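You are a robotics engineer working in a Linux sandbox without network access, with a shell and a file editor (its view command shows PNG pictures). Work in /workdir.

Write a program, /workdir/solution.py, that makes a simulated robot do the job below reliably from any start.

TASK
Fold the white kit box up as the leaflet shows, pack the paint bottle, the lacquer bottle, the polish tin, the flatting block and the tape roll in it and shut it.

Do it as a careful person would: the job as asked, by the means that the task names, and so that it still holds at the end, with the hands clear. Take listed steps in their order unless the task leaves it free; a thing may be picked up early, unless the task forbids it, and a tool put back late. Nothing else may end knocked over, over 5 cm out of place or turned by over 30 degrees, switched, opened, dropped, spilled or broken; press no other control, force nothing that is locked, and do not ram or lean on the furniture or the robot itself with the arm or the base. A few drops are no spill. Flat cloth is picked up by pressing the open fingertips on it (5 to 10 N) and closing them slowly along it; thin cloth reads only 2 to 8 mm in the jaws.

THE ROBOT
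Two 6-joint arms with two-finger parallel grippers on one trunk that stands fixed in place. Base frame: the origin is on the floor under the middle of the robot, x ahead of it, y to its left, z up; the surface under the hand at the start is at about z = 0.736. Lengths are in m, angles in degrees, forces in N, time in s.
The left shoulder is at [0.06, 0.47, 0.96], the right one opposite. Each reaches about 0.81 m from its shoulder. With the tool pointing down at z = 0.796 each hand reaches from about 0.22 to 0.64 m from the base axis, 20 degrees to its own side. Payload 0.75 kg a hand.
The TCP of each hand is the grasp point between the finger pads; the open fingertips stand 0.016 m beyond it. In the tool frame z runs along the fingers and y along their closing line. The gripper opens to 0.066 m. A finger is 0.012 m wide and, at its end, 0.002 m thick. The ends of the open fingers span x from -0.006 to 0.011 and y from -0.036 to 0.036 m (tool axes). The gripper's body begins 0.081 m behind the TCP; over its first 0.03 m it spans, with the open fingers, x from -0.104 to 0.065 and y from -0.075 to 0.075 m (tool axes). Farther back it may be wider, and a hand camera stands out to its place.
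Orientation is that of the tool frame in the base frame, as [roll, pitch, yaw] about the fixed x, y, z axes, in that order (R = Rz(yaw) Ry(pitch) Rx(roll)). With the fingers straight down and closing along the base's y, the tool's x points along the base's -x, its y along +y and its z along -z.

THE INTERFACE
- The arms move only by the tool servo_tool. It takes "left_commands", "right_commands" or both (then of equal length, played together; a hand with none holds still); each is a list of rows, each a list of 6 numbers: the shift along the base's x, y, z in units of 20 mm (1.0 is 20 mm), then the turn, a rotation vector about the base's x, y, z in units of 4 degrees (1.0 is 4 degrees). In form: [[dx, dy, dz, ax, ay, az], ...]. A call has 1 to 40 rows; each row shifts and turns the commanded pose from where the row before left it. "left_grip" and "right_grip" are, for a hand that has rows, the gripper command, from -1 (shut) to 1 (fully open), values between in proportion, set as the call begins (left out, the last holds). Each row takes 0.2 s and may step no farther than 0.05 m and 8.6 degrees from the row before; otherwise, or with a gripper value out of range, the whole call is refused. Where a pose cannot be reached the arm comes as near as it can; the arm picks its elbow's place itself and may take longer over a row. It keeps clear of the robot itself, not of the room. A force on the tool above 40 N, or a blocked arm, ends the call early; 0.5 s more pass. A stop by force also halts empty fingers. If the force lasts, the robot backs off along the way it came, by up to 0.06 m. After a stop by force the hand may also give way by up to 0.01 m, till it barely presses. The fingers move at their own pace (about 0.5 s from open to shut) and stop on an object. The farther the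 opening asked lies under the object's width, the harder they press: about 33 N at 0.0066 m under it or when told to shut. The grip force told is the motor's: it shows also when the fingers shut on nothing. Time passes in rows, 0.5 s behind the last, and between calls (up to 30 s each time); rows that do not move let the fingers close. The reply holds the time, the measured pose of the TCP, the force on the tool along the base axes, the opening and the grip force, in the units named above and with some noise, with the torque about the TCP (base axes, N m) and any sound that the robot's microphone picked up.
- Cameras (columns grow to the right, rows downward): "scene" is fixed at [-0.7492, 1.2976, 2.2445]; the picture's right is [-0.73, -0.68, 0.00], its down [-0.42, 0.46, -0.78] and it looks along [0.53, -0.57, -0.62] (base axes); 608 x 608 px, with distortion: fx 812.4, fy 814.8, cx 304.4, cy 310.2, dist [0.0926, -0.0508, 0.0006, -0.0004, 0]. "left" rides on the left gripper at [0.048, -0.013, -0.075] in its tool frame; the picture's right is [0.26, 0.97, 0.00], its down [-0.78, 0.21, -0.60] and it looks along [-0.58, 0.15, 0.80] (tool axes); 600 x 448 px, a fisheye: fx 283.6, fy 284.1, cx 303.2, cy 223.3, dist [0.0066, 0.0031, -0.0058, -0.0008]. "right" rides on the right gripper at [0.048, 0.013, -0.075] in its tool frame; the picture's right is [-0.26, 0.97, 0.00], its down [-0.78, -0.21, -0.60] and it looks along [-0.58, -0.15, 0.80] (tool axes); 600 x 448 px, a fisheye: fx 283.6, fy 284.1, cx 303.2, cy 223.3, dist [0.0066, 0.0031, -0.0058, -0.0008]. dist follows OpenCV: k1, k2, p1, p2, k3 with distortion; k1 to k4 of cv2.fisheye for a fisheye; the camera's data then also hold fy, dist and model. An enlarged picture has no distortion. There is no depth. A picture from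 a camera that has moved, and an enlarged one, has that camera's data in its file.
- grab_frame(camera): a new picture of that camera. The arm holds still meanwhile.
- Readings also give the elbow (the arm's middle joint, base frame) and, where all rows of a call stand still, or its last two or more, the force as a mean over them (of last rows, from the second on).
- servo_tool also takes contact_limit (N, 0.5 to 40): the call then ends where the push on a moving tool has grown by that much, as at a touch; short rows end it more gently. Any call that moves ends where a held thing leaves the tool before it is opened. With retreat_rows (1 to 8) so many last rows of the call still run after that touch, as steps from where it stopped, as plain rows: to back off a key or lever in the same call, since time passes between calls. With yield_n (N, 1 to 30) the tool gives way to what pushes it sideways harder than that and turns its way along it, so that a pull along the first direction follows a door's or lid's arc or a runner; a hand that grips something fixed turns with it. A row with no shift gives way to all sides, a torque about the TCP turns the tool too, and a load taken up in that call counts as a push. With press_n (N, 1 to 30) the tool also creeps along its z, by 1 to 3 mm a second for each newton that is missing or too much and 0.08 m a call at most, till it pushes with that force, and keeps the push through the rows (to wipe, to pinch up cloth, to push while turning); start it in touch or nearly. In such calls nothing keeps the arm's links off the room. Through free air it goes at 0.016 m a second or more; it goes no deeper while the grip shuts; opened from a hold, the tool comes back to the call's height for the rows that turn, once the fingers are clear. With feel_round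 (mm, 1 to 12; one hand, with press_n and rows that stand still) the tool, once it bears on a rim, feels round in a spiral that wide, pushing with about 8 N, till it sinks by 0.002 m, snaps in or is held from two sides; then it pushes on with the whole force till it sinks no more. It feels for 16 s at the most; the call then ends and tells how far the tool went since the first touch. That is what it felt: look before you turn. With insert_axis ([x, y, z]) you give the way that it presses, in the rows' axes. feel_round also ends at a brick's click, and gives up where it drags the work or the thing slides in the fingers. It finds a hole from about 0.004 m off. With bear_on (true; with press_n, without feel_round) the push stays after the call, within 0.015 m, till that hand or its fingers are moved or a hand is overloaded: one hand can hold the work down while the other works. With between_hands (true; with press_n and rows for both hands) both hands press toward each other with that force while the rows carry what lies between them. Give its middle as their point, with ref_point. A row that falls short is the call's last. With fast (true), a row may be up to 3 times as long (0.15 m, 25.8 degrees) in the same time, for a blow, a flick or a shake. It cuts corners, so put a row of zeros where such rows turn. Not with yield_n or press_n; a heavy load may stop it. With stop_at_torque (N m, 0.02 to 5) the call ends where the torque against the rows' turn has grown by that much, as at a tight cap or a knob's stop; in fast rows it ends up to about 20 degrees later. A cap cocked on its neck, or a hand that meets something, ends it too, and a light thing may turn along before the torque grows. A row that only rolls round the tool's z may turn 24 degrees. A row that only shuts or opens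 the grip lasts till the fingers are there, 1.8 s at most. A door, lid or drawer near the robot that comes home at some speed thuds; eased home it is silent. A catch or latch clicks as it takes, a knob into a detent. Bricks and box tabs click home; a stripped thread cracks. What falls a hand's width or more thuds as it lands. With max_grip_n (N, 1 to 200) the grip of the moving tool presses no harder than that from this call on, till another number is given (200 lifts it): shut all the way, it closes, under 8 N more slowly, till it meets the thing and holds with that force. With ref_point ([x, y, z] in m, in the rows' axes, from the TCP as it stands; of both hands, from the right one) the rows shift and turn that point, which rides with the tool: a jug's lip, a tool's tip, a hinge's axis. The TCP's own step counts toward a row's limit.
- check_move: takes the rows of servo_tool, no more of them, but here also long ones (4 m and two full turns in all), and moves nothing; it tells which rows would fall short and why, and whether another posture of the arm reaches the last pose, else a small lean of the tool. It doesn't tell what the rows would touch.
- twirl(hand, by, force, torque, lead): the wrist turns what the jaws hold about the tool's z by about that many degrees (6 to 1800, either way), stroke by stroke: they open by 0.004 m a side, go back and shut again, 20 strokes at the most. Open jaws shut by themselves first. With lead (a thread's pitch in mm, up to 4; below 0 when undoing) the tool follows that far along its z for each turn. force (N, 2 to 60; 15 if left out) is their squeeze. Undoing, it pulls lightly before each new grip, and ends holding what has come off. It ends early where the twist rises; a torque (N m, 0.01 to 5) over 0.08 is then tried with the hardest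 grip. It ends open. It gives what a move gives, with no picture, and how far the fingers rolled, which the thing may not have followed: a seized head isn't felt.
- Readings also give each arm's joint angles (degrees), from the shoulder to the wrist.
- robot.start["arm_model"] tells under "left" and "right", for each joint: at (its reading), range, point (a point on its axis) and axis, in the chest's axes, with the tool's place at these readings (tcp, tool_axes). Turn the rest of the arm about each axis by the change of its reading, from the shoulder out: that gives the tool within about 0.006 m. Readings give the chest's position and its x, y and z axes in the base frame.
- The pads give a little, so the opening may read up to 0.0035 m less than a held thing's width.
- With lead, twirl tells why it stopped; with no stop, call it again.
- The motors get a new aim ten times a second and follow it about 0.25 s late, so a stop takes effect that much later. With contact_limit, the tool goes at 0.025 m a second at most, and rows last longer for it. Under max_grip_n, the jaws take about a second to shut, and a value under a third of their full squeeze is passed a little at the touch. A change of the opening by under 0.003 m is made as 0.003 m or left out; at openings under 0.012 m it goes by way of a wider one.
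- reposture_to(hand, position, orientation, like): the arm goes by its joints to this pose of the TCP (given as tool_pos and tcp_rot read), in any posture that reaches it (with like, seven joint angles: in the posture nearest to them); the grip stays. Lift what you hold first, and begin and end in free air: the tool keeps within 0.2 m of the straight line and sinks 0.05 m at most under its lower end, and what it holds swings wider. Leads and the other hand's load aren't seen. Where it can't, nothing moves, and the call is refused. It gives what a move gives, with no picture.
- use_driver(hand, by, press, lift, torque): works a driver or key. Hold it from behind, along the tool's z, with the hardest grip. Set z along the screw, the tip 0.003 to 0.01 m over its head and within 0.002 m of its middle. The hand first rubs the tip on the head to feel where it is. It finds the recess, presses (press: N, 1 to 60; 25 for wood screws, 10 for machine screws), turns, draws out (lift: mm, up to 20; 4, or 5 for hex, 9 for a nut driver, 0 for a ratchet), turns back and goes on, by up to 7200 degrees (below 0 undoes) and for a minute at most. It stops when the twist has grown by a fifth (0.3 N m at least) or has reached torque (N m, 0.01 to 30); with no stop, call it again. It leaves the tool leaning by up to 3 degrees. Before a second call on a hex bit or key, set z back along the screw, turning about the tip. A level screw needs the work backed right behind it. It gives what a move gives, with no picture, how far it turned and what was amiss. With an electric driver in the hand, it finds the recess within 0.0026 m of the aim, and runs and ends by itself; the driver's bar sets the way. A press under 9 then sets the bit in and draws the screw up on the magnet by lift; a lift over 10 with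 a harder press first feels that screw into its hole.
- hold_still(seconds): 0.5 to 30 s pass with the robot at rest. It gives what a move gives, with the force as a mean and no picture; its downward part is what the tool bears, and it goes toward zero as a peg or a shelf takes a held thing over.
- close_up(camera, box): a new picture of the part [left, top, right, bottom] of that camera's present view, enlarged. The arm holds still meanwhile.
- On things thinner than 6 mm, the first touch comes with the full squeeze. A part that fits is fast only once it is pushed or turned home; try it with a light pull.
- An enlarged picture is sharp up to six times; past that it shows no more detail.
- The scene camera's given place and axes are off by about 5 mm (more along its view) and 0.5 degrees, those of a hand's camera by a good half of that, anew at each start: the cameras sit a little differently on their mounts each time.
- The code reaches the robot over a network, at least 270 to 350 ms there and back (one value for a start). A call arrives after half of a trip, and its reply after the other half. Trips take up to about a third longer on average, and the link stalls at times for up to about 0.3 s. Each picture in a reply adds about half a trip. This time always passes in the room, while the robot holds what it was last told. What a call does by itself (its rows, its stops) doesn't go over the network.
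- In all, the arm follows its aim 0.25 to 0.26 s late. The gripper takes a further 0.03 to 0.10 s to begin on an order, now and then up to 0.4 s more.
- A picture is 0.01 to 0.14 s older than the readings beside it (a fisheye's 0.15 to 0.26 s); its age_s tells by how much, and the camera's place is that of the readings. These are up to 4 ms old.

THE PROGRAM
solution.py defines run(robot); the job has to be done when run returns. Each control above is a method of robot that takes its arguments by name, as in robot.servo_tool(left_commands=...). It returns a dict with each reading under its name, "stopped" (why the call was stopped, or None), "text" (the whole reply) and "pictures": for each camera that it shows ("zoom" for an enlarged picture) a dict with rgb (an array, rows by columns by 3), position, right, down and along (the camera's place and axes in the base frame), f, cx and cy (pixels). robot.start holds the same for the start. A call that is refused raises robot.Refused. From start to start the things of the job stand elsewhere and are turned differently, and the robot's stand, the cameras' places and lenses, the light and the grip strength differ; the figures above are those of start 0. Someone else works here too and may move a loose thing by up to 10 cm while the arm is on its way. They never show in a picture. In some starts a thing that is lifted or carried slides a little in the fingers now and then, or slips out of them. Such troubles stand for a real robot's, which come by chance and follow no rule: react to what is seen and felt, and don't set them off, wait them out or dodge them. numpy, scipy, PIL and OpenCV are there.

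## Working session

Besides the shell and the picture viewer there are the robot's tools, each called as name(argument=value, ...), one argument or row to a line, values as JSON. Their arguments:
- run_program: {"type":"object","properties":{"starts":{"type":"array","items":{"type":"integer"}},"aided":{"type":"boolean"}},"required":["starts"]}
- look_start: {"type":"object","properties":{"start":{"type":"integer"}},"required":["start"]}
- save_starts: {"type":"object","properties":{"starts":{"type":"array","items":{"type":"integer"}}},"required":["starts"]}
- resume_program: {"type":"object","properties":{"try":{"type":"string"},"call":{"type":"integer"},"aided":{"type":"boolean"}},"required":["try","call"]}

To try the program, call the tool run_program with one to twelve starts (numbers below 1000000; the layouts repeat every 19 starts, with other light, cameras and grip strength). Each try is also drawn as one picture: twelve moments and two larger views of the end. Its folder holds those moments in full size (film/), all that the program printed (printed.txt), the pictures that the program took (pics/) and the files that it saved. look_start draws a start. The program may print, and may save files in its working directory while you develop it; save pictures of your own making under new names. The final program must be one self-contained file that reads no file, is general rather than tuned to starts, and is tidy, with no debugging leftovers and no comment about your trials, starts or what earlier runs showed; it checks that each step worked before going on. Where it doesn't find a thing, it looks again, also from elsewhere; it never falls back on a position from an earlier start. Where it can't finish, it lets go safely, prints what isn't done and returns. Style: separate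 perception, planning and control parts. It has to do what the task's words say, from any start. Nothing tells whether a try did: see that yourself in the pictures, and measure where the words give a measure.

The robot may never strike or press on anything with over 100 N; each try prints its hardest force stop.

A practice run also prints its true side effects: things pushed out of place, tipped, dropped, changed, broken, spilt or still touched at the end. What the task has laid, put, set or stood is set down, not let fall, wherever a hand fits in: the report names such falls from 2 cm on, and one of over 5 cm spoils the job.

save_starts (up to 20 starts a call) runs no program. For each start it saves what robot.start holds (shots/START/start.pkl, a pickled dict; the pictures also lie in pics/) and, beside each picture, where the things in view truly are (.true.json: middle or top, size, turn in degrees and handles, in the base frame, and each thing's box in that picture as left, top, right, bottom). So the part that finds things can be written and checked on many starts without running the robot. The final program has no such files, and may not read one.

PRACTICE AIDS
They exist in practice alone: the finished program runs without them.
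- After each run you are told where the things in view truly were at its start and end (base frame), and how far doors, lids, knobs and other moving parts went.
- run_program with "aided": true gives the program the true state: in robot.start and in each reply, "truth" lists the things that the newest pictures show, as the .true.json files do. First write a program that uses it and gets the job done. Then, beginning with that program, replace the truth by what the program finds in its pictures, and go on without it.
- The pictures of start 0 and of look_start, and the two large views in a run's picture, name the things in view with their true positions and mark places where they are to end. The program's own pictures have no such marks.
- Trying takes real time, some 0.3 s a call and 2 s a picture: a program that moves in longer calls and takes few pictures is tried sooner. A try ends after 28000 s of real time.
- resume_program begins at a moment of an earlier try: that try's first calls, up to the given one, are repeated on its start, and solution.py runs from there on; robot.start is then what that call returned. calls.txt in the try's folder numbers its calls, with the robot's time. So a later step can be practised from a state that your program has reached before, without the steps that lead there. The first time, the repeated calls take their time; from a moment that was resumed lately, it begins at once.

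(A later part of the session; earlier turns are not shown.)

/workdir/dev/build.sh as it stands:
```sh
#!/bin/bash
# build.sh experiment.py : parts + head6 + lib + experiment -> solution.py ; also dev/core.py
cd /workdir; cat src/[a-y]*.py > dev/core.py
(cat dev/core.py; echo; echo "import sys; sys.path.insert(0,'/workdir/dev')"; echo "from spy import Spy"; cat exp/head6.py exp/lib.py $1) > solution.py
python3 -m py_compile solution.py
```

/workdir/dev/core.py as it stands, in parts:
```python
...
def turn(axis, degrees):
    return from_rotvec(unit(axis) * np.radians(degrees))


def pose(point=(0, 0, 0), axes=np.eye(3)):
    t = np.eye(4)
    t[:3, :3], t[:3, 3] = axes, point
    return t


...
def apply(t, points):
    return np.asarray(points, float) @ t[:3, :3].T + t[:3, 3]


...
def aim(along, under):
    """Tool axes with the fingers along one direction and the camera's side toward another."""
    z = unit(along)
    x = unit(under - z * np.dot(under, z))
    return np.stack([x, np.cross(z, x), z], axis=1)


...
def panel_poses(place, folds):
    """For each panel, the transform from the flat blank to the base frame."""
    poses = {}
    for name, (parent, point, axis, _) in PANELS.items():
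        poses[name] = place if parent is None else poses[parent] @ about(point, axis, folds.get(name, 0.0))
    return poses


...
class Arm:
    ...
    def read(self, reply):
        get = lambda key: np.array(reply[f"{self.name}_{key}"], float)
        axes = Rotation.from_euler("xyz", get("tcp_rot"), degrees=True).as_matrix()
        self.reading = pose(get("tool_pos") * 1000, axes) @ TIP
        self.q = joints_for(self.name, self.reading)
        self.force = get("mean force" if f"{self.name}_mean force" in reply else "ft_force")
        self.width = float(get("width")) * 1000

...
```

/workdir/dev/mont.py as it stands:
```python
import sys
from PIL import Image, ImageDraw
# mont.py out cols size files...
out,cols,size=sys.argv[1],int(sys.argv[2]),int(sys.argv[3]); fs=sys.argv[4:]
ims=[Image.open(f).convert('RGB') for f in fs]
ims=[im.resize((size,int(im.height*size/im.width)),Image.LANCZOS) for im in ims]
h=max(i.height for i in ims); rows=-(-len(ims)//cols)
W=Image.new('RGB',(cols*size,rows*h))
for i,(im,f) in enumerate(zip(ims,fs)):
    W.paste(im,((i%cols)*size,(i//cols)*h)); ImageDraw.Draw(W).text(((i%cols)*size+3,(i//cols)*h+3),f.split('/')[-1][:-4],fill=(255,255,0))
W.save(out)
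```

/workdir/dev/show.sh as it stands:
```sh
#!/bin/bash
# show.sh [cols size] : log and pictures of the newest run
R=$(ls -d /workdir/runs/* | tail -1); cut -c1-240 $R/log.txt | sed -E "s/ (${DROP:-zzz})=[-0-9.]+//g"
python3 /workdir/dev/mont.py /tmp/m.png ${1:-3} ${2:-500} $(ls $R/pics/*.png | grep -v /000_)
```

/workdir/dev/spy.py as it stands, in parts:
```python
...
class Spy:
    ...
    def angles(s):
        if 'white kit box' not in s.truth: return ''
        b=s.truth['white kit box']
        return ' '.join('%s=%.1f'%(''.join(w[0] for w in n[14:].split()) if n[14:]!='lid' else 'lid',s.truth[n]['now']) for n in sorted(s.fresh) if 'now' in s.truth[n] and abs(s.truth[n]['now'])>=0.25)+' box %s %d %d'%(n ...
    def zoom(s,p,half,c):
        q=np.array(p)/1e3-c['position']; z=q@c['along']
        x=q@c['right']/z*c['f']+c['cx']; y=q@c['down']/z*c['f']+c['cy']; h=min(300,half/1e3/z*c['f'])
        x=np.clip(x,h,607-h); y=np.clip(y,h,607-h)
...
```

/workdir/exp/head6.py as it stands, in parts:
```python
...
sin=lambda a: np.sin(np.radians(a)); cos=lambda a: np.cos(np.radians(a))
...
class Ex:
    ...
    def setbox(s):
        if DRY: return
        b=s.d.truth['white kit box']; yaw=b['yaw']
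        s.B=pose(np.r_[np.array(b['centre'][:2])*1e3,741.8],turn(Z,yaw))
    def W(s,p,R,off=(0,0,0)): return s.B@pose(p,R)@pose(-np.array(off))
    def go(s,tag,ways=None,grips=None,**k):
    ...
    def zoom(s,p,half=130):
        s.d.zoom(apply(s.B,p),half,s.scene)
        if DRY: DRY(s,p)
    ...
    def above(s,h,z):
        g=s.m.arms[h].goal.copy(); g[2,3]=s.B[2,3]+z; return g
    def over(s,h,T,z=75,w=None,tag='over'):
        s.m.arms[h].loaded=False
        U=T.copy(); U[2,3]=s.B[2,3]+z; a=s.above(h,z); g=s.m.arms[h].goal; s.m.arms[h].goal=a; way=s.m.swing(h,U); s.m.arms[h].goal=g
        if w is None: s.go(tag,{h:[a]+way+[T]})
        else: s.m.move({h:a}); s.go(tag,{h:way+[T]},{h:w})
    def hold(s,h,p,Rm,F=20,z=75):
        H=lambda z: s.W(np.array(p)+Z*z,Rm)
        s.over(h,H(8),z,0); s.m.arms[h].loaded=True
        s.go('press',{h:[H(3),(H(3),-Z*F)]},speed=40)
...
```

resume_program(
  try="041_start6",
  call=192,
  aided=true,
)

```text
start 6: the program ran to its end; ended at 590 s after 36 calls; force stops 0; side effects: none; picture: runs/042_start6/film.png
truly, at the start (base frame, m): white kit box middle [0.39, -0.05, 0.742], turned 0.0 degrees; paint bottle middle [0.35, -0.336, 0.751], turned -85.0 degrees; white kit box inside top [0.39, -0.049, 0.743], turned 0.0 degrees; lacquer bottle middle [0.384, -0.455, 0.751], turned -91.0 degrees; polish tin middle [0.49, -0.34, 0.75], turned 131.0 degrees; flatting block middle [0.283, 0.336, 0.75], turned -37.0 degrees; tape roll middle [0.444, 0.369, 0.749], turned 100.0 degrees; white kit box back wall middle [0.39, 0.062, 0.742], turned to -0.0 degrees (shut 90.0, open 0.0); white kit box left back ear middle [0.268, 0.062, 0.742], turned to 0.0 degrees (shut 90.0, open 0.0); white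 kit box lid middle [0.39, 0.169, 0.742], turned to 0.0 degrees (shut 90.0, open 0.0); white kit box left lid wing middle [0.279, 0.172, 0.742], turned to 0.0 degrees (shut 90.0, open 0.0); white kit box left side middle [0.268, -0.05, 0.742], turned to 0.0 degrees (shut 90.0, open 0.0); white kit box right back ear middle [0.512, 0.061, 0.742], turned to 0.0 degrees (shut 90.0, open 0.0); white kit box right lid wing middle [0.502, 0.172, 0.742], turned to 0.0 degrees (shut 90.0, open 0.0); white kit box left front ear middle [0.268, -0.163, 0.742], turned to -0.0 degrees (shut 90.0, open 0.0); white kit box right side middle [0.512, -0.05, 0.742], turned to 0.0 degrees (shut 90.0, open 0.0)
truly, at the end (base frame, m): white kit box middle [0.402, -0.031, 0.742], turned 0.0 degrees; paint bottle middle [0.35, -0.336, 0.751], turned -85.0 degrees; white kit box inside top [0.402, -0.029, 0.743], turned 0.0 degrees; lacquer bottle middle [0.384, -0.455, 0.751], turned -91.0 degrees; polish tin middle [0.49, -0.34, 0.75], turned 131.0 degrees; flatting block middle [0.283, 0.336, 0.75], turned -37.0 degrees; white kit box wall top middle [0.402, -0.114, 0.794], turned to 79.0 degrees (shut 90.0, open 0.0); white kit box left front ear middle [0.334, -0.114, 0.768], turned to 89.6 degrees (shut 90.0, open 0.0); white kit box front wall middle [0.402, -0.118, 0.768], turned to 89.5 degrees (shut 90.0, open 0.0); white kit box inner wall middle [0.402, -0.11, 0.769], turned to 100.1 degrees (shut 90.0, open 0.0); white kit box right side middle [0.499, -0.031, 0.768], turned to 88.8 degrees (shut 90.0, open 0.0); white kit box left side middle [0.305, -0.03, 0.768], turned to 88.8 degrees (shut 90.0, open 0.0); white kit box right back ear middle [0.471, 0.053, 0.768],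 turned to 88.1 degrees (shut 90.0, open 0.0); white kit box left back ear middle [0.334, 0.054, 0.768], turned to 87.3 degrees (shut 90.0, open 0.0); white kit box back wall middle [0.402, 0.082, 0.742], turned to 0.8 degrees (shut 90.0, open 0.0); white kit box lid middle [0.403, 0.189, 0.742], turned to -1.1 degrees (shut 90.0, open 0.0)
truly, parts that move: white kit box back wall turns from 90 (shut) to 0 (open) degrees: -0 at the start, -0 to 0.8 on the way, 0.8 at the end; white kit box left back ear turns from 90 (shut) to 0 (open) degrees: 0 at the start, 0 to 87.5 on the way, 87.3 at the end; white kit box lid turns from 90 (shut) to 0 (open) degrees: 0 at the start, -1.1 to 13.9 on the way, -1.1 at the end; white kit box left lid wing turns from 90 (shut) to 0 (open) degrees: 0 at the start, 0 to 100.4 on the way, 100.4 at the end; white kit box left side turns from 90 (shut) to 0 (open) degrees: 0 at the start, 0 to 88.9 on the way, 88.8 at the end; white kit box right back ear turns from 90 (shut) to 0 (open) degrees: 0 at the start, 0 to 88.3 on the way, 88.1 at the end; white kit box right lid wing turns from 90 (shut) to 0 (open) degrees: 0 at the start, 0 to 164.1 on the way, 97.9 at the end; white kit box left front ear turns from 90 (shut) to 0 (open) degrees: -0 at the start, -0 to 90 on the way, 89.6 at the end
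```

```bash
cd /workdir && DROP='lfe|rfe|iw|wt|ls|rs' dev/show.sh 3 500
```

```text
194 up r [ 4 194 78] e[ 1 1 -2] F[ 0 -2 -8] w0 | lbe=87.4 llw=100.4 lf=99.6 rbe=88.3 rlw=97.9 box [388, -132, 742] 0 0
195 over r [ 0 -58 93] e[0 2 3] F[10 7 -6] w0 | fw=89.5 lf=99.6 rlw=97.9 box [388, -132, 742] 0 0
197 over l [ 1 297 20] e[ 1 0 -1] F[ 2 -1 5] w30 | fw=89.5 llw=100.4 lf=99.6 rlw=97.9 box [388, -132, 742] 0 0
198 shut l [ 1 297 20] e[ 1 1 -1] F[ 3 -2 11] w2 | fw=89.5 llw=100.4 lf=96.3 rlw=97.9 box [388, -131, 742] 0 0
199 drag l [ 1 296 23] e[1 0 2] F[10 -7 -7] w2 | fw=89.5 llw=100.4 lid=0.9 lf=93.5 rlw=97.9 box [401, -32, 742] 0 0
201 over r [-46 -86 54] e[-1 -2 -4] F[ 0 -1 5] w0 | fw=89.5 llw=100.4 lid=0.9 lf=93.6 rlw=97.9 box [401, -31, 742] 0 0
202 press r [-46 -84 54] e[-1 0 1] F[ 2 -1 17] w0 | fw=90.2 llw=100.4 lid=0.9 lf=93.7 rlw=97.9 box [401, -31, 742] 0 0
203 lift l [ 2 263 114] e[2 1 0] F[-11 13 0] w2 | fw=90.5 llw=100.4 lid=13.9 lf=94.9 rlw=97.9 box [402, -31, 742] 0 0
205 open l [ 2 261 114] e[ 2 -1 1] F[-10 11 1] w40 | fw=90.3 llw=100.4 lid=-0.7 lf=95.2 rlw=97.9 box [402, -31, 742] 0 0
207 over l [ 28 327 11] e[-2 0 -1] F[-8 1 6] w0 | fw=90.3 llw=100.4 lid=-0.7 lf=95.2 rlw=97.9 box [402, -31, 742] 0 0
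208 p8 l [ 31 288 23] e[1 2 1] F[ 0 3 -6] w0 | fw=90.3 llw=100.4 lf=126.8 rlw=97.9 box [402, -31, 742] 0 0
209 p30 l [ 31 266 91] e[1 0 1] F[ 0 0 -8] w0 | fw=90.3 llw=100.4 lid=-0.8 lf=99.6 rlw=97.9 box [402, -31, 742] 0 0
210 p70 l [ 32 176 178] e[2 0 2] F[ 0 1 -8] w0 | fw=90.3 lbe=87.3 lid=-0.8 rbe=88.2 rlw=97.9 box [402, -31, 742] 0 0
211 p105 l [ 33 68 193] e[3 0 0] F[-12 9 -2] w0 | bw=0.6 fw=90.3 lbe=87.3 rbe=88.2 rlw=97.9 box [402, -31, 742] 0 0
213 p126 l [ 31 20 150] e[1 0 0] F[-12 12 -2] w0 | bw=0.6 fw=90.3 lbe=87.3 rbe=88.2 rlw=97.9 box [402, -31, 742] 0 0
214 p147 l [ 30 -14 120] e[0 0 1] F[-11 14 1] w0 | bw=0.6 fw=90.2 lbe=87.3 rbe=88.2 rlw=97.9 box [402, -31, 742] 0 0
215 p160 l [ 29 -27 96] e[-1 0 1] F[-11 14 2] w0 | bw=0.6 fw=90.2 lbe=87.3 lid=-0.8 rbe=88.1 box [402, -31, 742] 0 0
216 p167 l [ 30 -31 82] e[0 0 1] F[-12 14 2] w0 | bw=0.6 fw=90.2 lbe=87.3 lid=-0.8 rbe=88.1 box [402, -31, 742] 0 0
218 off r [ -44 -138 82] e[1 2 2] F[ 9 8 -7] w0 | bw=0.8 fw=89.5 lbe=87.3 lid=-1.1 rbe=88.1 box [402, -31, 742] 0 0
219 p174 l [ 30 -33 67] e[0 1 1] F[-11 13 4] w0 | bw=0.8 fw=89.5 lbe=87.3 lid=-1.1 rbe=88.1 box [402, -31, 742] 0 0
220 p180 l [ 30 -34 54] e[0 1 0] F[-12 15 5] w0 | bw=0.8 fw=89.5 lbe=87.3 lid=-1.1 rbe=88.1 box [402, -31, 742] 0 0
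221 p184 l [ 30 -35 46] e[0 1 0] F[1 0 5] w0 | bw=0.8 fw=89.5 lbe=87.3 lid=-1.1 rbe=88.1 box [402, -31, 742] 0 0
222 press l [ 26 -28 28] e[ -4 7 -18] F[ 2 -2 4] w0 | bw=0.8 fw=89.5 lbe=87.3 lid=-1.1 rbe=88.1 box [402, -31, 742] 0 0
225 up l [ 30 -35 148] e[ 0 0 -2] F[ 2 -2 -6] w0 | bw=0.8 fw=89.5 lbe=87.3 rbe=88.1 rlw=97.9 box [402, -31, 742] 0 0
228 x l [ 30 -36 150] e[ 0 0 -1] F[ 3 -3 -6] w0 | bw=0.8 fw=89.5 lbe=87.3 rbe=88.1 rlw=97.9 box [402, -31, 742] 0 0
```

View /tmp/m.png

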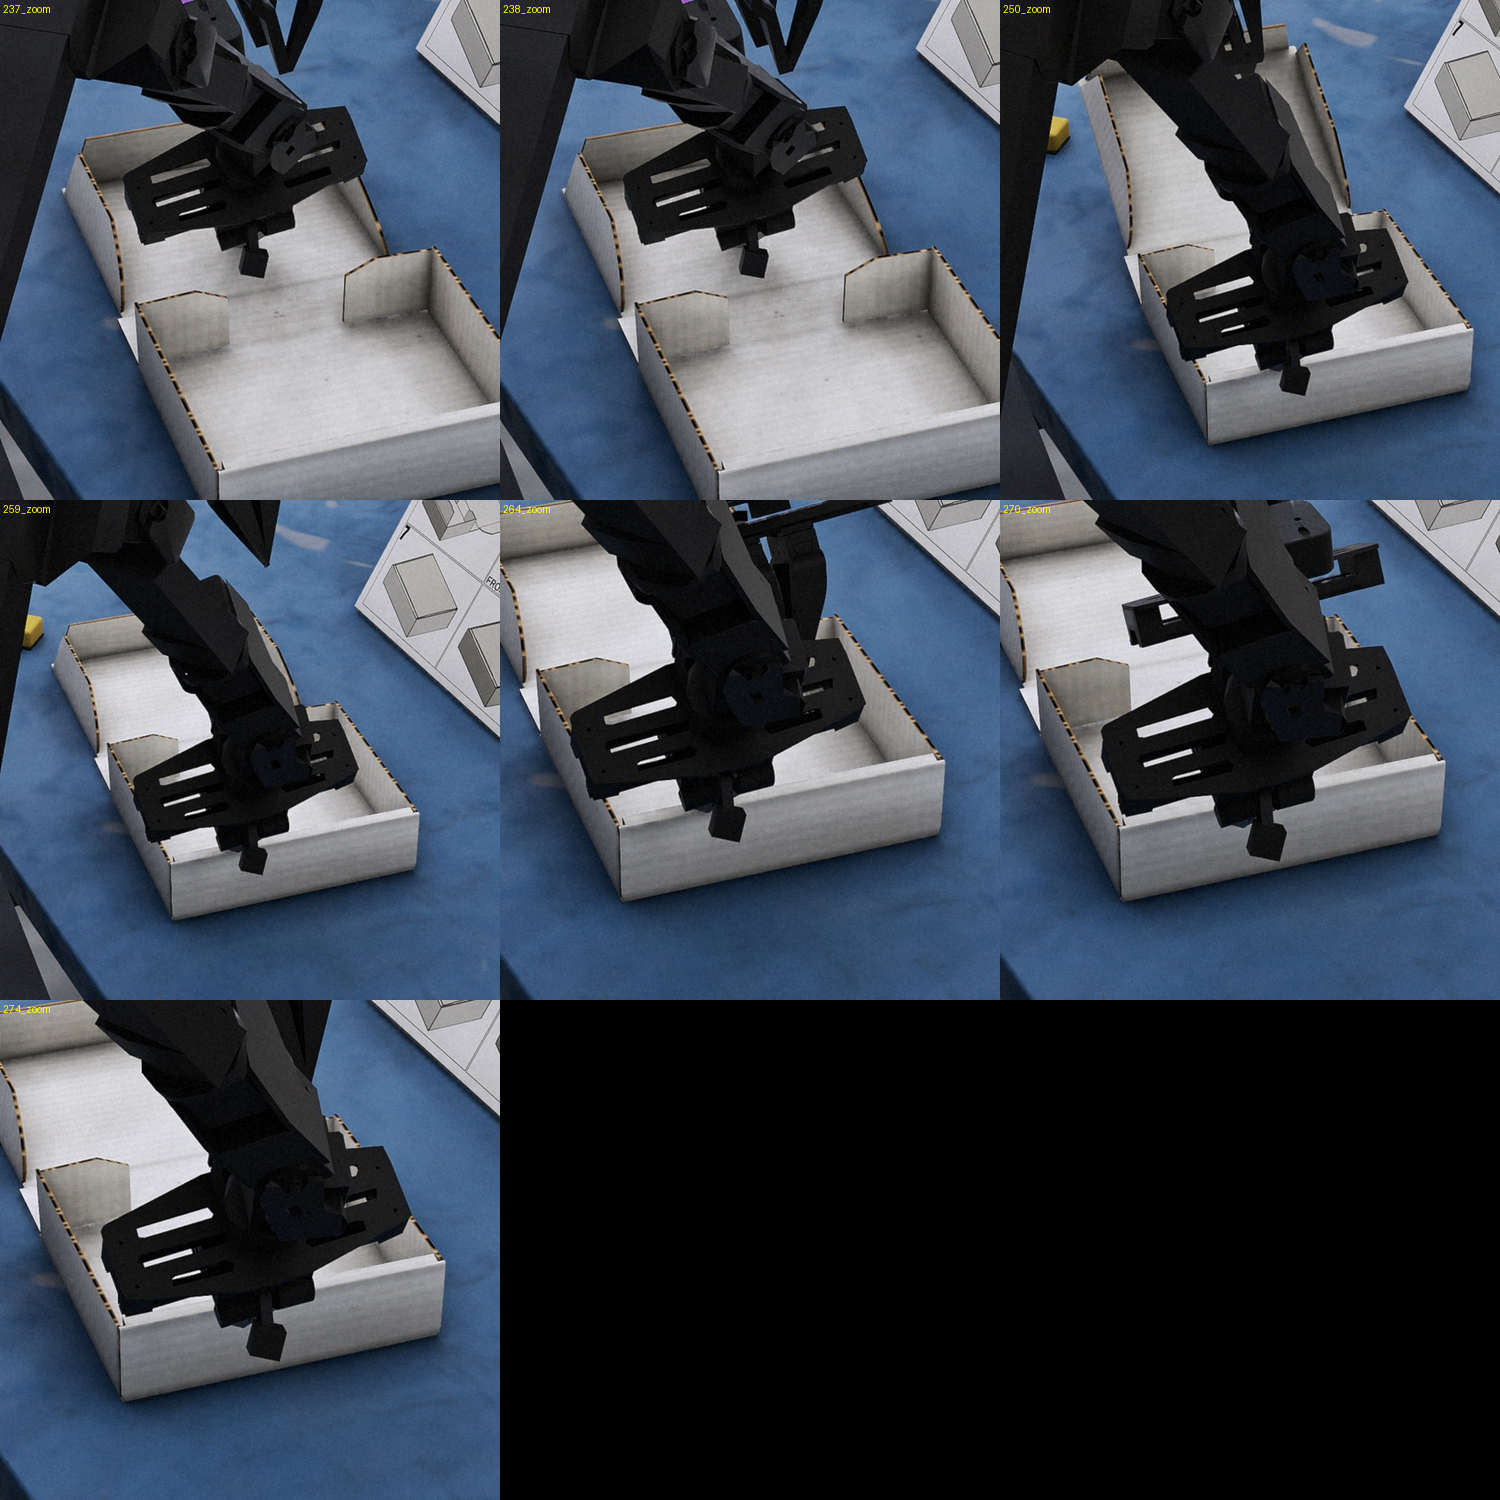

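```bash
cd /workdir && cat > exp/e16.py <<'EOF'
RESUME=(42,202)
def main(e):
    A=e.m.arms; W=e.W; e.setbox()
    def on(name,b,l,p,f=100): return apply(panel_poses(np.eye(4),{'back':b,'lid':l,'flap':f})[name],p)
    G=lambda b,l: W(on('flap',b,l,[0,322,0],92),turn(X,b+l)@aim([0.05,0,-1],-X))
    e.go('lift',{L:[G(*a) for a in ((8,8),(12,18),(5,35),(0,48))]},speed=60); e.d.hold_still(seconds=3); e.zoom([0,150,0],200)
    e.go('lower',{L:[G(0,30),G(0,15)]},speed=60)
    e.go('open',None,{L:30},rest=4)
    RL=lambda lean: aim([0.1,-lean,-1],Y)
    T=lambda b,l,lean,r=150,d=3: W(on('lid',b,l,[30,137.4+r,-d]),RL(lean))
    K=lambda b,l,o=0: W(on('lid',b,l,[30,302,-1.5])+Y*o,RL(1.3),(-13,0,-25))
    e.over(L,K(0,12,35),130,0); A[L].loaded=True
    for b,l in ((0,12),(15,25),(35,35)): e.go('p%d'%(b+l),{L:K(b,l)},speed=80)
    e.zoom([0,100,50],200)
    for b,l,r in ((55,35,120),(75,35,80),(92,35,70),(92,55,90),(92,68,110),(92,75,120)): e.go('p%d'%(b+l),{L:T(b,l,np.interp(b+l,[90,150],[1.1,0.6]),r,6)},speed=60)
    e.zoom([0,0,30],150)
    e.go('off',{R:W([-45,-140,80],aim([0.1,0.6,-1],-Y))})
    for b,l in ((92,82),(92,88),(92,92)): e.go('p%d'%(b+l),{L:T(b,l,0.6,120)},speed=40)
    e.go('press',{L:(T(92,92,0.6,120),-Z*5)},rest=3)
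    e.zoom([0,0,30],150); e.d.hold_still(seconds=12)
    e.go('up',{L:e.above(L,150)},speed=40); e.zoom([0,0,30],150)
    e.d.hold_still(seconds=10); e.go('x',{L:e.above(L,151)})
EOF
dev/build.sh exp/e16.py; python3 dev/dry.py
```

```text
!! over {'l cam/table': 10}
!! p12 {'l cam/table': 10}
```

resume_program(
  try="042_start6",
  call=202,
  aided=true,
)

```text
start 6: the program ran to its end; ended at 598 s after 29 calls; force stops 0; side effects: none; picture: runs/043_start6/film.png
truly, at the start (base frame, m): white kit box middle [0.39, -0.05, 0.742], turned 0.0 degrees; paint bottle middle [0.35, -0.336, 0.751], turned -85.0 degrees; white kit box inside top [0.39, -0.049, 0.743], turned 0.0 degrees; lacquer bottle middle [0.384, -0.455, 0.751], turned -91.0 degrees; polish tin middle [0.49, -0.34, 0.75], turned 131.0 degrees; flatting block middle [0.283, 0.336, 0.75], turned -37.0 degrees; tape roll middle [0.444, 0.369, 0.749], turned 100.0 degrees; white kit box back wall middle [0.39, 0.062, 0.742], turned to -0.0 degrees (shut 90.0, open 0.0); white kit box left back ear middle [0.268, 0.062, 0.742], turned to 0.0 degrees (shut 90.0, open 0.0); white kit box lid middle [0.39, 0.169, 0.742], turned to 0.0 degrees (shut 90.0, open 0.0); white kit box left lid wing middle [0.279, 0.172, 0.742], turned to 0.0 degrees (shut 90.0, open 0.0); white kit box left side middle [0.268, -0.05, 0.742], turned to 0.0 degrees (shut 90.0, open 0.0); white kit box right back ear middle [0.512, 0.061, 0.742], turned to 0.0 degrees (shut 90.0, open 0.0); white kit box right lid wing middle [0.502, 0.172, 0.742], turned to 0.0 degrees (shut 90.0, open 0.0); white kit box left front ear middle [0.268, -0.163, 0.742], turned to -0.0 degrees (shut 90.0, open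 0.0); white kit box right side middle [0.512, -0.05, 0.742], turned to 0.0 degrees (shut 90.0, open 0.0)
truly, at the end (base frame, m): white kit box middle [0.4, -0.049, 0.742], turned -2.0 degrees; paint bottle middle [0.35, -0.336, 0.751], turned -85.0 degrees; lacquer bottle middle [0.384, -0.455, 0.751], turned -91.0 degrees; polish tin middle [0.49, -0.34, 0.75], turned 131.0 degrees; flatting block middle [0.283, 0.336, 0.75], turned -37.0 degrees; tape roll middle [0.444, 0.369, 0.749], turned 100.0 degrees; white kit box wall top middle [0.397, -0.132, 0.794], turned to 73.2 degrees (shut 90.0, open 0.0); white kit box left front ear middle [0.329, -0.129, 0.768], turned to 89.9 degrees (shut 90.0, open 0.0); white kit box front wall middle [0.397, -0.135, 0.768], turned to 89.7 degrees (shut 90.0, open 0.0); white kit box inner wall middle [0.397, -0.128, 0.77], turned to 105.6 degrees (shut 90.0, open 0.0); white kit box lid flap middle [0.404, 0.042, 0.919], turned to 89.5 degrees (shut 90.0, open 0.0); white kit box right lid wing middle [0.494, 0.05, 0.841], turned to 97.9 degrees (shut 90.0, open 0.0); white kit box lid middle [0.406, 0.074, 0.841], turned to 77.1 degrees (shut 90.0, open 0.0); white kit box right side middle [0.498, -0.053, 0.768], turned to 88.3 degrees (shut 90.0, open 0.0); white kit box left side middle [0.303, -0.044, 0.768], turned to 88.3 degrees (shut 90.0, open 0.0); white kit box right back ear middle [0.473, 0.025, 0.768], turned to 103.6 degrees (shut 90.0, open 0.0)
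truly, parts that move: white kit box back wall turns from 90 (shut) to 0 (open) degrees: -0 at the start, -0 to 0.2 on the way, 0.2 at the end; white kit box left back ear turns from 90 (shut) to 0 (open) degrees: 0 at the start, 0 to 87.4 on the way, 87.3 at the end; white kit box lid turns from 90 (shut) to 0 (open) degrees: 0 at the start, 0 to 125.5 on the way, 77.1 at the end; white kit box left lid wing turns from 90 (shut) to 0 (open) degrees: 0 at the start, 0 to 121.7 on the way, 121.7 at the end; white kit box left side turns from 90 (shut) to 0 (open) degrees: 0 at the start, 0 to 88.8 on the way, 88.3 at the end; white kit box right back ear turns from 90 (shut) to 0 (open) degrees: 0 at the start, 0 to 172 on the way, 103.6 at the end; white kit box right lid wing turns from 90 (shut) to 0 (open) degrees: 0 at the start, 0 to 122.5 on the way, 97.9 at the end; white kit box left front ear turns from 90 (shut) to 0 (open) degrees: -0 at the start, -0 to 90.1 on the way, 89.9 at the end
```

```bash
cd /workdir && DROP='lfe|rfe|iw|wt|ls|rs|fw' dev/show.sh 3 500
```

```text
203 lift l [ 3 233 138] e[3 3 3] F[-12 19 3] w2 | lbe=87.3 llw=100.4 lid=35.8 lf=93.8 rlw=97.9 box [402, -31, 742] 0 0
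206 lower l [ 1 288 64] e[ 1 -1 2] F[11 -9 -5] w2 | llw=100.4 lid=15.4 lf=89.6 rlw=97.9 box [402, -30, 742] 0 0
207 open l [ 1 288 65] e[ 1 -1 2] F[11 -9 -5] w30 | llw=100.4 lid=14.9 lf=89.5 rlw=97.9 box [402, -30, 742] 0 0
209 over l [ 31 321 7] e[-2 -1 -1] F[-8 1 8] w0 | llw=100.4 lid=14.9 lf=89.5 rlw=97.9 box [402, -30, 742] 0 0
210 p12 l [ 32 287 7] e[-1 0 -1] F[-8 4 6] w0 | llw=100.4 lid=14.9 lf=89.5 rlw=97.9 box [402, -30, 742] 0 0
211 p40 l [ 34 252 95] e[2 1 2] F[ 0 1 -9] w0 | llw=100.4 lid=30.6 lf=89.5 rlw=97.9 box [402, -30, 742] 0 0
212 p70 l [ 35 175 158] e[3 0 0] F[ 1 2 -7] w0 | llw=100.4 lid=51.2 lf=89.5 rlw=97.9 box [402, -30, 742] 0 0
214 p90 l [ 31 123 162] e[1 1 0] F[-10 8 1] w0 | llw=100.4 lid=71.5 lf=89.5 rbe=88.2 rlw=97.9 box [402, -30, 742] 0 0
215 p110 l [ 33 79 131] e[3 1 4] F[-11 10 5] w0 | llw=100.4 lid=84.0 lf=89.5 rbe=128.3 rlw=97.9 box [402, -30, 742] 0 0
216 p127 l [ 33 50 111] e[3 2 0] F[-9 10 3] w0 | llw=110.3 lid=100.6 lf=89.5 rbe=153.7 rlw=108.2 box [402, -30, 742] 0 0
217 p147 l [ 32 14 105] e[2 1 0] F[-10 13 2] w0 | lid=110.9 lf=89.5 rbe=162.5 rlw=108.1 box [402, -30, 742] 0 0
218 p160 l [ 32 -15 95] e[2 1 1] F[-12 15 1] w0 | lid=119.4 lf=89.5 rbe=169.0 rlw=106.8 box [402, -30, 742] 0 0
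219 p167 l [ 34 -30 86] e[4 1 3] F[-12 16 2] w0 | lid=123.6 lf=89.5 rbe=172.0 rlw=106.6 box [402, -30, 742] 0 0
221 off r [ -43 -138 81] e[2 2 1] F[ 9 8 -8] w0 | llw=106.6 lid=124.1 lf=89.5 rbe=172.0 rlw=106.5 box [401, -32, 742] 0 0
222 p174 l [ 34 -37 78] e[ 4 -3 12] F[-12 14 9] w0 | llw=115.8 lid=125.4 lf=89.5 rbe=172.0 rlw=115.5 box [402, -34, 742] 0 0
223 p180 l [ 36 -42 76] e[ 6 -6 22] F[-11 15 14] w0 | llw=119.2 lid=125.5 lf=89.5 rbe=172.0 rlw=118.9 box [405, -38, 742] 0 0
224 p184 l [ 37 -44 75] e[ 7 -9 29] F[ 1 0 18] w0 | llw=120.9 lid=125.3 lf=89.5 rbe=172.0 rlw=120.9 box [405, -39, 742] 0 0
225 press l [ 37 -45 74] e[ 7 -9 29] F[ 5 -6 19] w0 | llw=121.7 lid=125.1 lf=89.5 rbe=172.0 rlw=121.7 box [405, -39, 742] 0 0
228 up l [ 30 -36 149] e[ 0 -1 -1] F[ 4 -6 -5] w0 | lid=77.1 lf=89.5 rlw=97.9 box [400, -49, 742] -2 0
231 x l [ 30 -36 149] e[ 0 0 -2] F[ 3 -3 -6] w0 | lid=77.1 lf=89.5 rlw=97.9 box [400, -49, 742] -2 0
```

View /tmp/m.png

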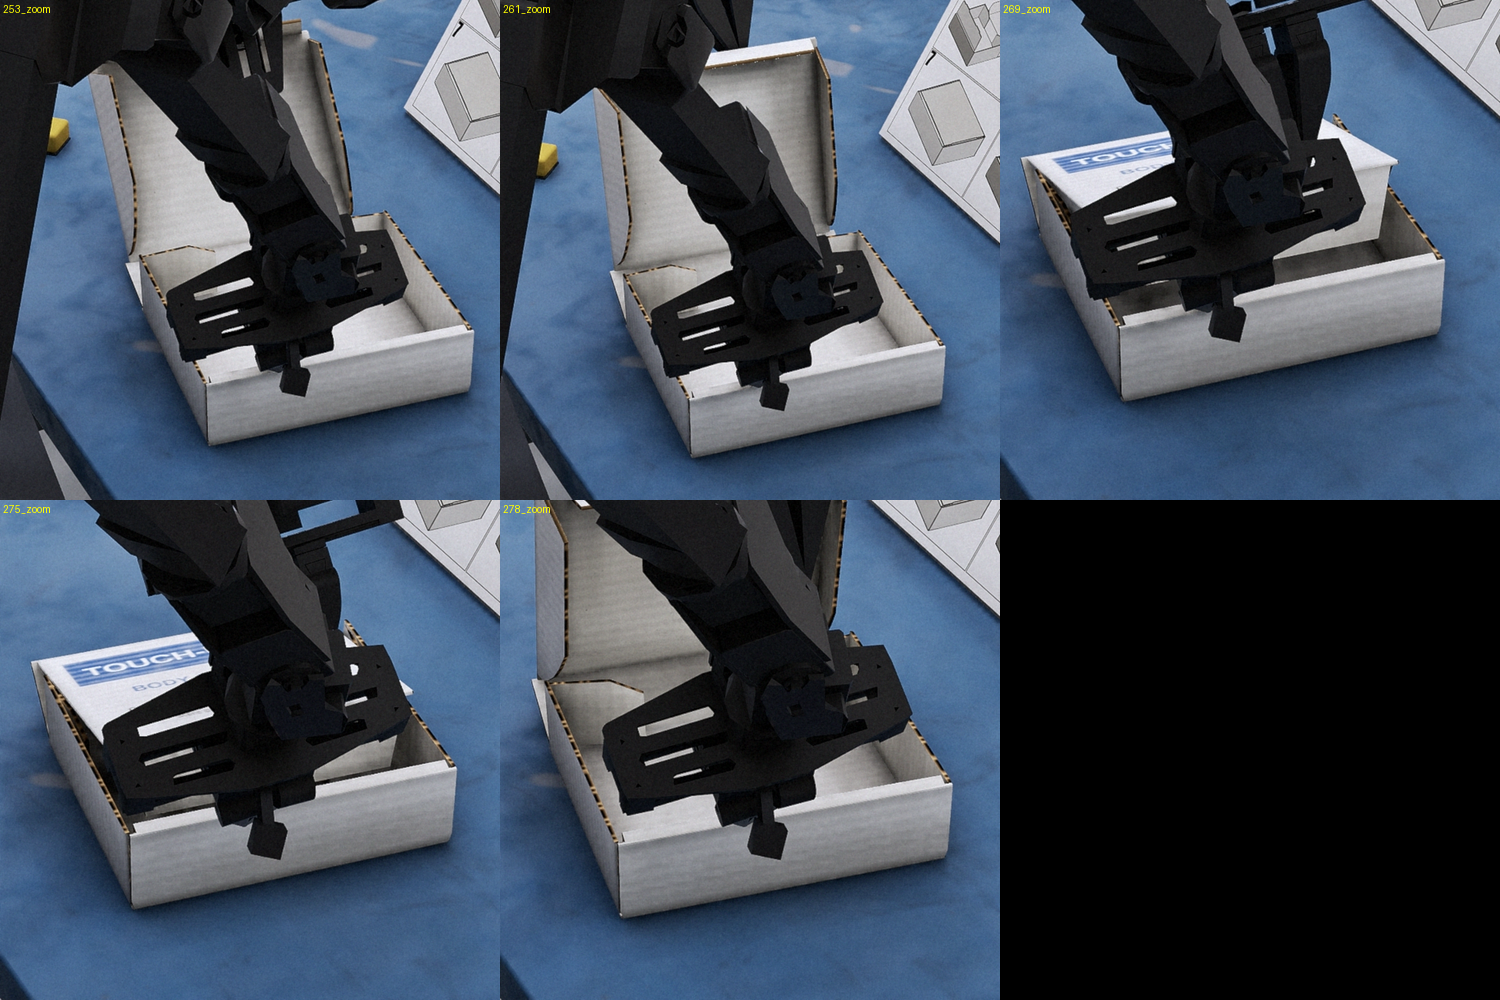

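```bash
cd /workdir
python3 - <<'EOF'
s=open('dev/spy.py').read()
s=s.replace("""        b=s.truth['white kit box']
""","""        b=s.truth['white kit box']
        if 'white kit box lid' in s.fresh and 'white kit box back wall' not in s.fresh:
            p=(np.array(s.truth['white kit box lid']['pivot'])-b['centre'])*1e3; y=np.radians(b['yaw'])
            s.truth['white kit box back wall']={'now':np.degrees(np.arctan2(p[2],p[1]*np.cos(y)-p[0]*np.sin(y)-86.5))}; s.fresh.append('white kit box back wall')
""")
open('dev/spy.py','w').write(s)
EOF
cat > exp/e16.py <<'EOF'
RESUME=(42,199)
def main(e):
    A=e.m.arms; W=e.W; e.setbox()
    e.folds.update({'side+':90,'side-':90})
    def on(name,b,l,p,f=100): return apply(panel_poses(np.eye(4),{'back':b,'lid':l,'flap':f})[name],p)
    G=lambda b,l,f,T=0: (W(on('flap',b,l,[0,322,0],f),turn(X,b+l+f-90)@aim([0.05,0,-1],-X)),np.array([0,cos(b+l),sin(b+l)])*T)
    RR=aim([0.1,0.6,-1],-Y)
    e.hold(R,[0,10,0],RR,20)
    e.go('lift',{L:[G(*a) for a in ((8,5,80),(20,15,60,4),(40,22,35,6))]},speed=80)
    e.go('lift',{L:[G(*a) for a in ((60,27,15,7),)]},speed=80)
    e.folds.update(back=80,lid=30,flap=0)
    e.go('lift',{L:[G(*a) for a in ((80,30,0,7),)]},speed=80); e.d.hold_still(seconds=6); e.zoom([0,100,100],200)
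    e.folds.update(back=25,lid=0,flap=100)
    e.go('lower',{L:[G(45,10,45),G(25,0,95),G(20,0,103)]},speed=80)
    e.go('open',None,{L:30},rest=4); e.go('back',{L:A[L].goal@pose(-Z*35)}); e.zoom([0,100,100],200)
    RL=lambda lean: aim([0.05,-lean,-1],-X)
    T=lambda b,l,lean,r=150,w=0,d=3: W(on('lid',b,l,[0,137.4+r,-d]),RL(lean),(0,-w/2,0))
    K=lambda b,l,o=0: W(on('lid',b,l,[0,302,-1.5])+Y*o,RL(1.1),(0,-14,-30))
    e.over(L,K(20,0,45),150,0); A[L].loaded=True
    e.setbox(); e.hold(R,[0,-84,50],aim([0.1,0.8,-1],-Y),15)
    for b,l in ((20,0),(40,10),(55,20)): e.go('p%d'%(b+l),{L:K(b,l)},speed=80)
    e.zoom([0,100,50],200)
    for b,l,r in ((62,30,120),(65,30,70),(68,30,40)): e.go('p%d'%(b+l),{L:T(b,l,1.2,r)},speed=60)
    e.go('open',{L:T(80,35,1.2,35,50)},{L:50},speed=60)
    for b,l,lean in ((90,45,1.2),(90,60,1.0),(90,70,0.8)): e.go('p%d'%(b+l),{L:T(b,l,lean,35,50)},speed=60)
    e.zoom([0,0,30],150)
    for b,l,lean in ((90,80,0.7),(90,92,0.6),(90,100,0.6)): e.go('p%d'%(b+l),{L:(T(b,l,lean,39,50),-Z*4)},speed=40)
    e.zoom([0,0,30],150); e.d.hold_still(seconds=12)
    e.go('up',{L:pose(Y*60)@e.above(L,150)},speed=40); e.zoom([0,0,30],150)
EOF
dev/build.sh exp/e16.py; python3 dev/dry.py
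```

```text
!! over {'r cam/front': 4, 'r cam/rim': 3, 'r cam/inner': 6}
!! press {'r cam/front': 2, 'r cam/rim': 1, 'r cam/inner': 4, 'r cam/front ear-': 7}
!! lift {'l q3': 11, 'l -q5': -123}
!! lower {'l q3': 11, 'l -q5': -122}
!! open {'l rail/lid': 10}
```

resume_program(
  try="042_start6",
  call=199,
  aided=true,
)

```text
start 6: the program ran to its end; ended at 541 s after 10 calls; force stops 1, the hardest at 40 N; side effects: kit box roll is still touched; kit box flap is still touched; picture: runs/044_start6/film.png
truly, at the start (base frame, m): white kit box middle [0.39, -0.05, 0.742], turned 0.0 degrees; paint bottle middle [0.35, -0.336, 0.751], turned -85.0 degrees; white kit box inside top [0.39, -0.049, 0.743], turned 0.0 degrees; lacquer bottle middle [0.384, -0.455, 0.751], turned -91.0 degrees; polish tin middle [0.49, -0.34, 0.75], turned 131.0 degrees; flatting block middle [0.283, 0.336, 0.75], turned -37.0 degrees; tape roll middle [0.444, 0.369, 0.749], turned 100.0 degrees; white kit box back wall middle [0.39, 0.062, 0.742], turned to -0.0 degrees (shut 90.0, open 0.0); white kit box left back ear middle [0.268, 0.062, 0.742], turned to 0.0 degrees (shut 90.0, open 0.0); white kit box lid middle [0.39, 0.169, 0.742], turned to 0.0 degrees (shut 90.0, open 0.0); white kit box left lid wing middle [0.279, 0.172, 0.742], turned to 0.0 degrees (shut 90.0, open 0.0); white kit box left side middle [0.268, -0.05, 0.742], turned to 0.0 degrees (shut 90.0, open 0.0); white kit box right back ear middle [0.512, 0.061, 0.742], turned to 0.0 degrees (shut 90.0, open 0.0); white kit box right lid wing middle [0.502, 0.172, 0.742], turned to 0.0 degrees (shut 90.0, open 0.0); white kit box left front ear middle [0.268, -0.163, 0.742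], turned to -0.0 degrees (shut 90.0, open 0.0); white kit box right side middle [0.512, -0.05, 0.742], turned to 0.0 degrees (shut 90.0, open 0.0)
truly, at the end (base frame, m): white kit box middle [0.398, -0.03, 0.742], turned 1.0 degrees; paint bottle middle [0.35, -0.336, 0.751], turned -85.0 degrees; white kit box inside top [0.398, -0.028, 0.743], turned 1.0 degrees; lacquer bottle middle [0.384, -0.455, 0.751], turned -91.0 degrees; polish tin middle [0.49, -0.34, 0.75], turned 131.0 degrees; flatting block middle [0.283, 0.336, 0.75], turned -37.0 degrees; tape roll middle [0.444, 0.369, 0.749], turned 100.0 degrees; white kit box lid flap middle [0.395, 0.122, 0.956], turned to 23.7 degrees (shut 90.0, open 0.0); white kit box inner wall middle [0.399, -0.11, 0.769], turned to 98.9 degrees (shut 90.0, open 0.0); white kit box front wall middle [0.399, -0.117, 0.768], turned to 89.5 degrees (shut 90.0, open 0.0); white kit box wall top middle [0.399, -0.113, 0.794], turned to 80.2 degrees (shut 90.0, open 0.0); white kit box left side middle [0.301, -0.032, 0.768], turned to 88.8 degrees (shut 90.0, open 0.0); white kit box right side middle [0.495, -0.028, 0.768], turned to 88.8 degrees (shut 90.0, open 0.0); white kit box back wall middle [0.396, 0.076, 0.759], turned to 41.3 degrees (shut 90.0, open 0.0); white kit box left back ear middle [0.328, 0.053, 0.768], turned to 87.6 degrees (shut 90.0, open 0.0); white kit box right back ear middle [0.465, 0.055, 0.768], turned to 88.6 degrees (shut 90.0, open 0.0)
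truly, parts that move: white kit box back wall turns from 90 (shut) to 0 (open) degrees: -0 at the start, -0 to 75.1 on the way, 41.3 at the end; white kit box left back ear turns from 90 (shut) to 0 (open) degrees: 0 at the start, 0 to 88.4 on the way, 87.6 at the end; white kit box lid turns from 90 (shut) to 0 (open) degrees: 0 at the start, 0 to 58 on the way, 58 at the end; white kit box left lid wing turns from 90 (shut) to 0 (open) degrees: 0 at the start, 0 to 100.4 on the way, 100.4 at the end; white kit box left side turns from 90 (shut) to 0 (open) degrees: 0 at the start, 0 to 88.8 on the way, 88.8 at the end; white kit box right back ear turns from 90 (shut) to 0 (open) degrees: 0 at the start, 0 to 88.6 on the way, 88.6 at the end; white kit box right lid wing turns from 90 (shut) to 0 (open) degrees: 0 at the start, 0 to 97.9 on the way, 97.9 at the end; white kit box left front ear turns from 90 (shut) to 0 (open) degrees: -0 at the start, -0 to -0 on the way, -0 at the end
```

```bash
cd /workdir && DROP='lfe|rfe|iw|wt|ls|rs|fw' dev/show.sh 3 500
```

```text
201 over r [-1 9 8] e[-1 -1 0] F[-8 -9 7] w0 | lbe=87.3 lid=0.9 lf=93.7 rbe=88.2 box [401, -31, 742] 0 0
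202 press r [ 0 11 5] e[0 1 2] F[12 10 25] w0 | lbe=87.3 lid=0.9 lf=93.6 rbe=88.2 box [401, -31, 742] 0 0
203 lift l [ 2 200 199] e[2 1 1] F[-11 8 -6] w2 | bw=49.5 lbe=87.3 lid=9.8 lf=37.7 rbe=88.2 box [402, -32, 742] 0 0
204 lift l [ 1 115 231] e[ 1 -1 3] F[-16 19 -13] w2 | bw=75.1 lbe=88.4 lid=8.0 lf=18.6 rbe=88.4 box [402, -32, 742] 0 0
205 lift l [-15 93 215] e[-15 61 -8] F[15 -1 7] w2 | bw=42.2 lbe=87.6 lid=57.8 lf=9.7 rbe=88.6 box [394, -27, 743] 4 0
   # 9 stopped in row 11 (right hand): the force on the tool passed its limit at 40 N (the readings are from after the stop); the commanded pose is now the measured one ['stopped in row 11 (right hand): the force on the tool passed its limi
208 lower STOP l [ -7 154 214] e[0 0 0] F[-10 14 -4] w2 | bw=41.4 lbe=87.6 lf=23.8 rbe=88.6 box [398, -30, 742] 1 0
```

View /tmp/m.png

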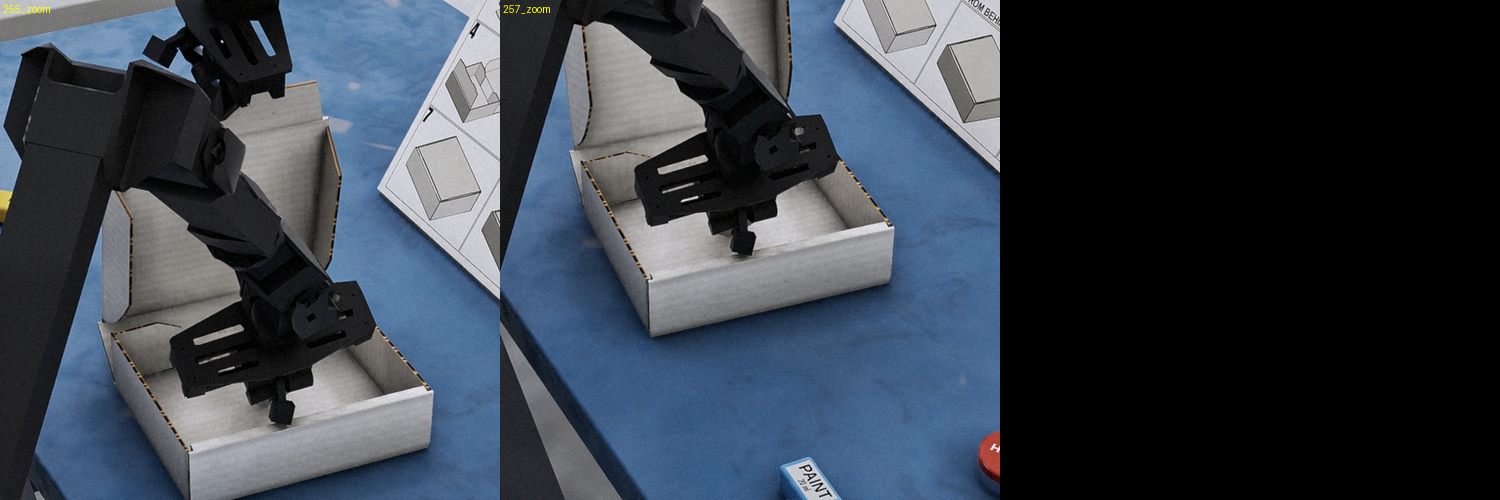

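```bash
cd /workdir && sed -i 's/RR=aim(\[0.1,0.6,-1\],-Y)/RR=aim([0.1,0.5,-1],-Y)/; s/e.hold(R,\[0,10,0\],RR,20)/e.hold(R,[0,20,0],RR,16)/; s/((80,30,0,7),)/((70,25,0,7),)/; s/back=80,lid=30/back=80,lid=10/' exp/e16.py; dev/build.sh exp/e16.py; python3 dev/dry.py
```

```text
!! over {'r cam/rim': 10, 'r cam/inner': 9}
!! press {'r cam/rim': 9, 'r cam/inner': 7}
!! open {'l rail/lid': 10}
```

resume_program(
  try="042_start6",
  call=199,
  aided=true,
)

```text
start 6: the program ran to its end; ended at 561 s after 19 calls; force stops 0; side effects: kit box flap is still touched; picture: runs/045_start6/film.png
truly, at the start (base frame, m): white kit box middle [0.39, -0.05, 0.742], turned 0.0 degrees; paint bottle middle [0.35, -0.336, 0.751], turned -85.0 degrees; white kit box inside top [0.39, -0.049, 0.743], turned 0.0 degrees; lacquer bottle middle [0.384, -0.455, 0.751], turned -91.0 degrees; polish tin middle [0.49, -0.34, 0.75], turned 131.0 degrees; flatting block middle [0.283, 0.336, 0.75], turned -37.0 degrees; tape roll middle [0.444, 0.369, 0.749], turned 100.0 degrees; white kit box back wall middle [0.39, 0.062, 0.742], turned to -0.0 degrees (shut 90.0, open 0.0); white kit box left back ear middle [0.268, 0.062, 0.742], turned to 0.0 degrees (shut 90.0, open 0.0); white kit box lid middle [0.39, 0.169, 0.742], turned to 0.0 degrees (shut 90.0, open 0.0); white kit box left lid wing middle [0.279, 0.172, 0.742], turned to 0.0 degrees (shut 90.0, open 0.0); white kit box left side middle [0.268, -0.05, 0.742], turned to 0.0 degrees (shut 90.0, open 0.0); white kit box right back ear middle [0.512, 0.061, 0.742], turned to 0.0 degrees (shut 90.0, open 0.0); white kit box right lid wing middle [0.502, 0.172, 0.742], turned to 0.0 degrees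 (shut 90.0, open 0.0); white kit box left front ear middle [0.268, -0.163, 0.742], turned to -0.0 degrees (shut 90.0, open 0.0); white kit box right side middle [0.512, -0.05, 0.742], turned to 0.0 degrees (shut 90.0, open 0.0)
truly, at the end (base frame, m): white kit box middle [0.4, -0.041, 0.743], turned -1.0 degrees; paint bottle middle [0.35, -0.336, 0.751], turned -85.0 degrees; white kit box inside top [0.4, -0.039, 0.744], turned -1.0 degrees; lacquer bottle middle [0.384, -0.455, 0.751], turned -91.0 degrees; polish tin middle [0.49, -0.34, 0.75], turned 131.0 degrees; flatting block middle [0.283, 0.336, 0.75], turned -37.0 degrees; tape roll middle [0.444, 0.369, 0.749], turned 100.0 degrees; white kit box wall top middle [0.399, -0.124, 0.795], turned to 81.4 degrees (shut 90.0, open 0.0); white kit box lid flap middle [0.405, 0.257, 0.763], turned to 97.8 degrees (shut 90.0, open 0.0); white kit box inner wall middle [0.399, -0.12, 0.77], turned to 97.7 degrees (shut 90.0, open 0.0); white kit box front wall middle [0.399, -0.127, 0.769], turned to 89.5 degrees (shut 90.0, open 0.0); white kit box lid middle [0.404, 0.178, 0.743], turned to -2.8 degrees (shut 90.0, open 0.0); white kit box left side middle [0.303, -0.039, 0.768], turned to 88.8 degrees (shut 90.0, open 0.0); white kit box left lid wing middle [0.316, 0.183, 0.762], turned to 100.4 degrees (shut 90.0, open 0.0); white kit box right lid wing middle [0.493, 0.18, 0.762], turned to 97.9 degrees (shut 90.0, open 0.0); white kit box right side middle [0.497, -0.042, 0.768], turned to 88.8 degrees (shut 90.0, open 0.0)
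truly, parts that move: white kit box back wall turns from 90 (shut) to 0 (open) degrees: -0 at the start, -0 to 81.3 on the way, 6.4 at the end; white kit box left back ear turns from 90 (shut) to 0 (open) degrees: 0 at the start, 0 to 88.9 on the way, 87.4 at the end; white kit box lid turns from 90 (shut) to 0 (open) degrees: 0 at the start, -3.7 to 11.3 on the way, -2.8 at the end; white kit box left lid wing turns from 90 (shut) to 0 (open) degrees: 0 at the start, 0 to 100.4 on the way, 100.4 at the end; white kit box left side turns from 90 (shut) to 0 (open) degrees: 0 at the start, 0 to 88.8 on the way, 88.8 at the end; white kit box right back ear turns from 90 (shut) to 0 (open) degrees: 0 at the start, 0 to 88.9 on the way, 88.4 at the end; white kit box right lid wing turns from 90 (shut) to 0 (open) degrees: 0 at the start, 0 to 97.9 on the way, 97.9 at the end; white kit box left front ear turns from 90 (shut) to 0 (open) degrees: -0 at the start, -0 to -0 on the way, -0 at the end
```

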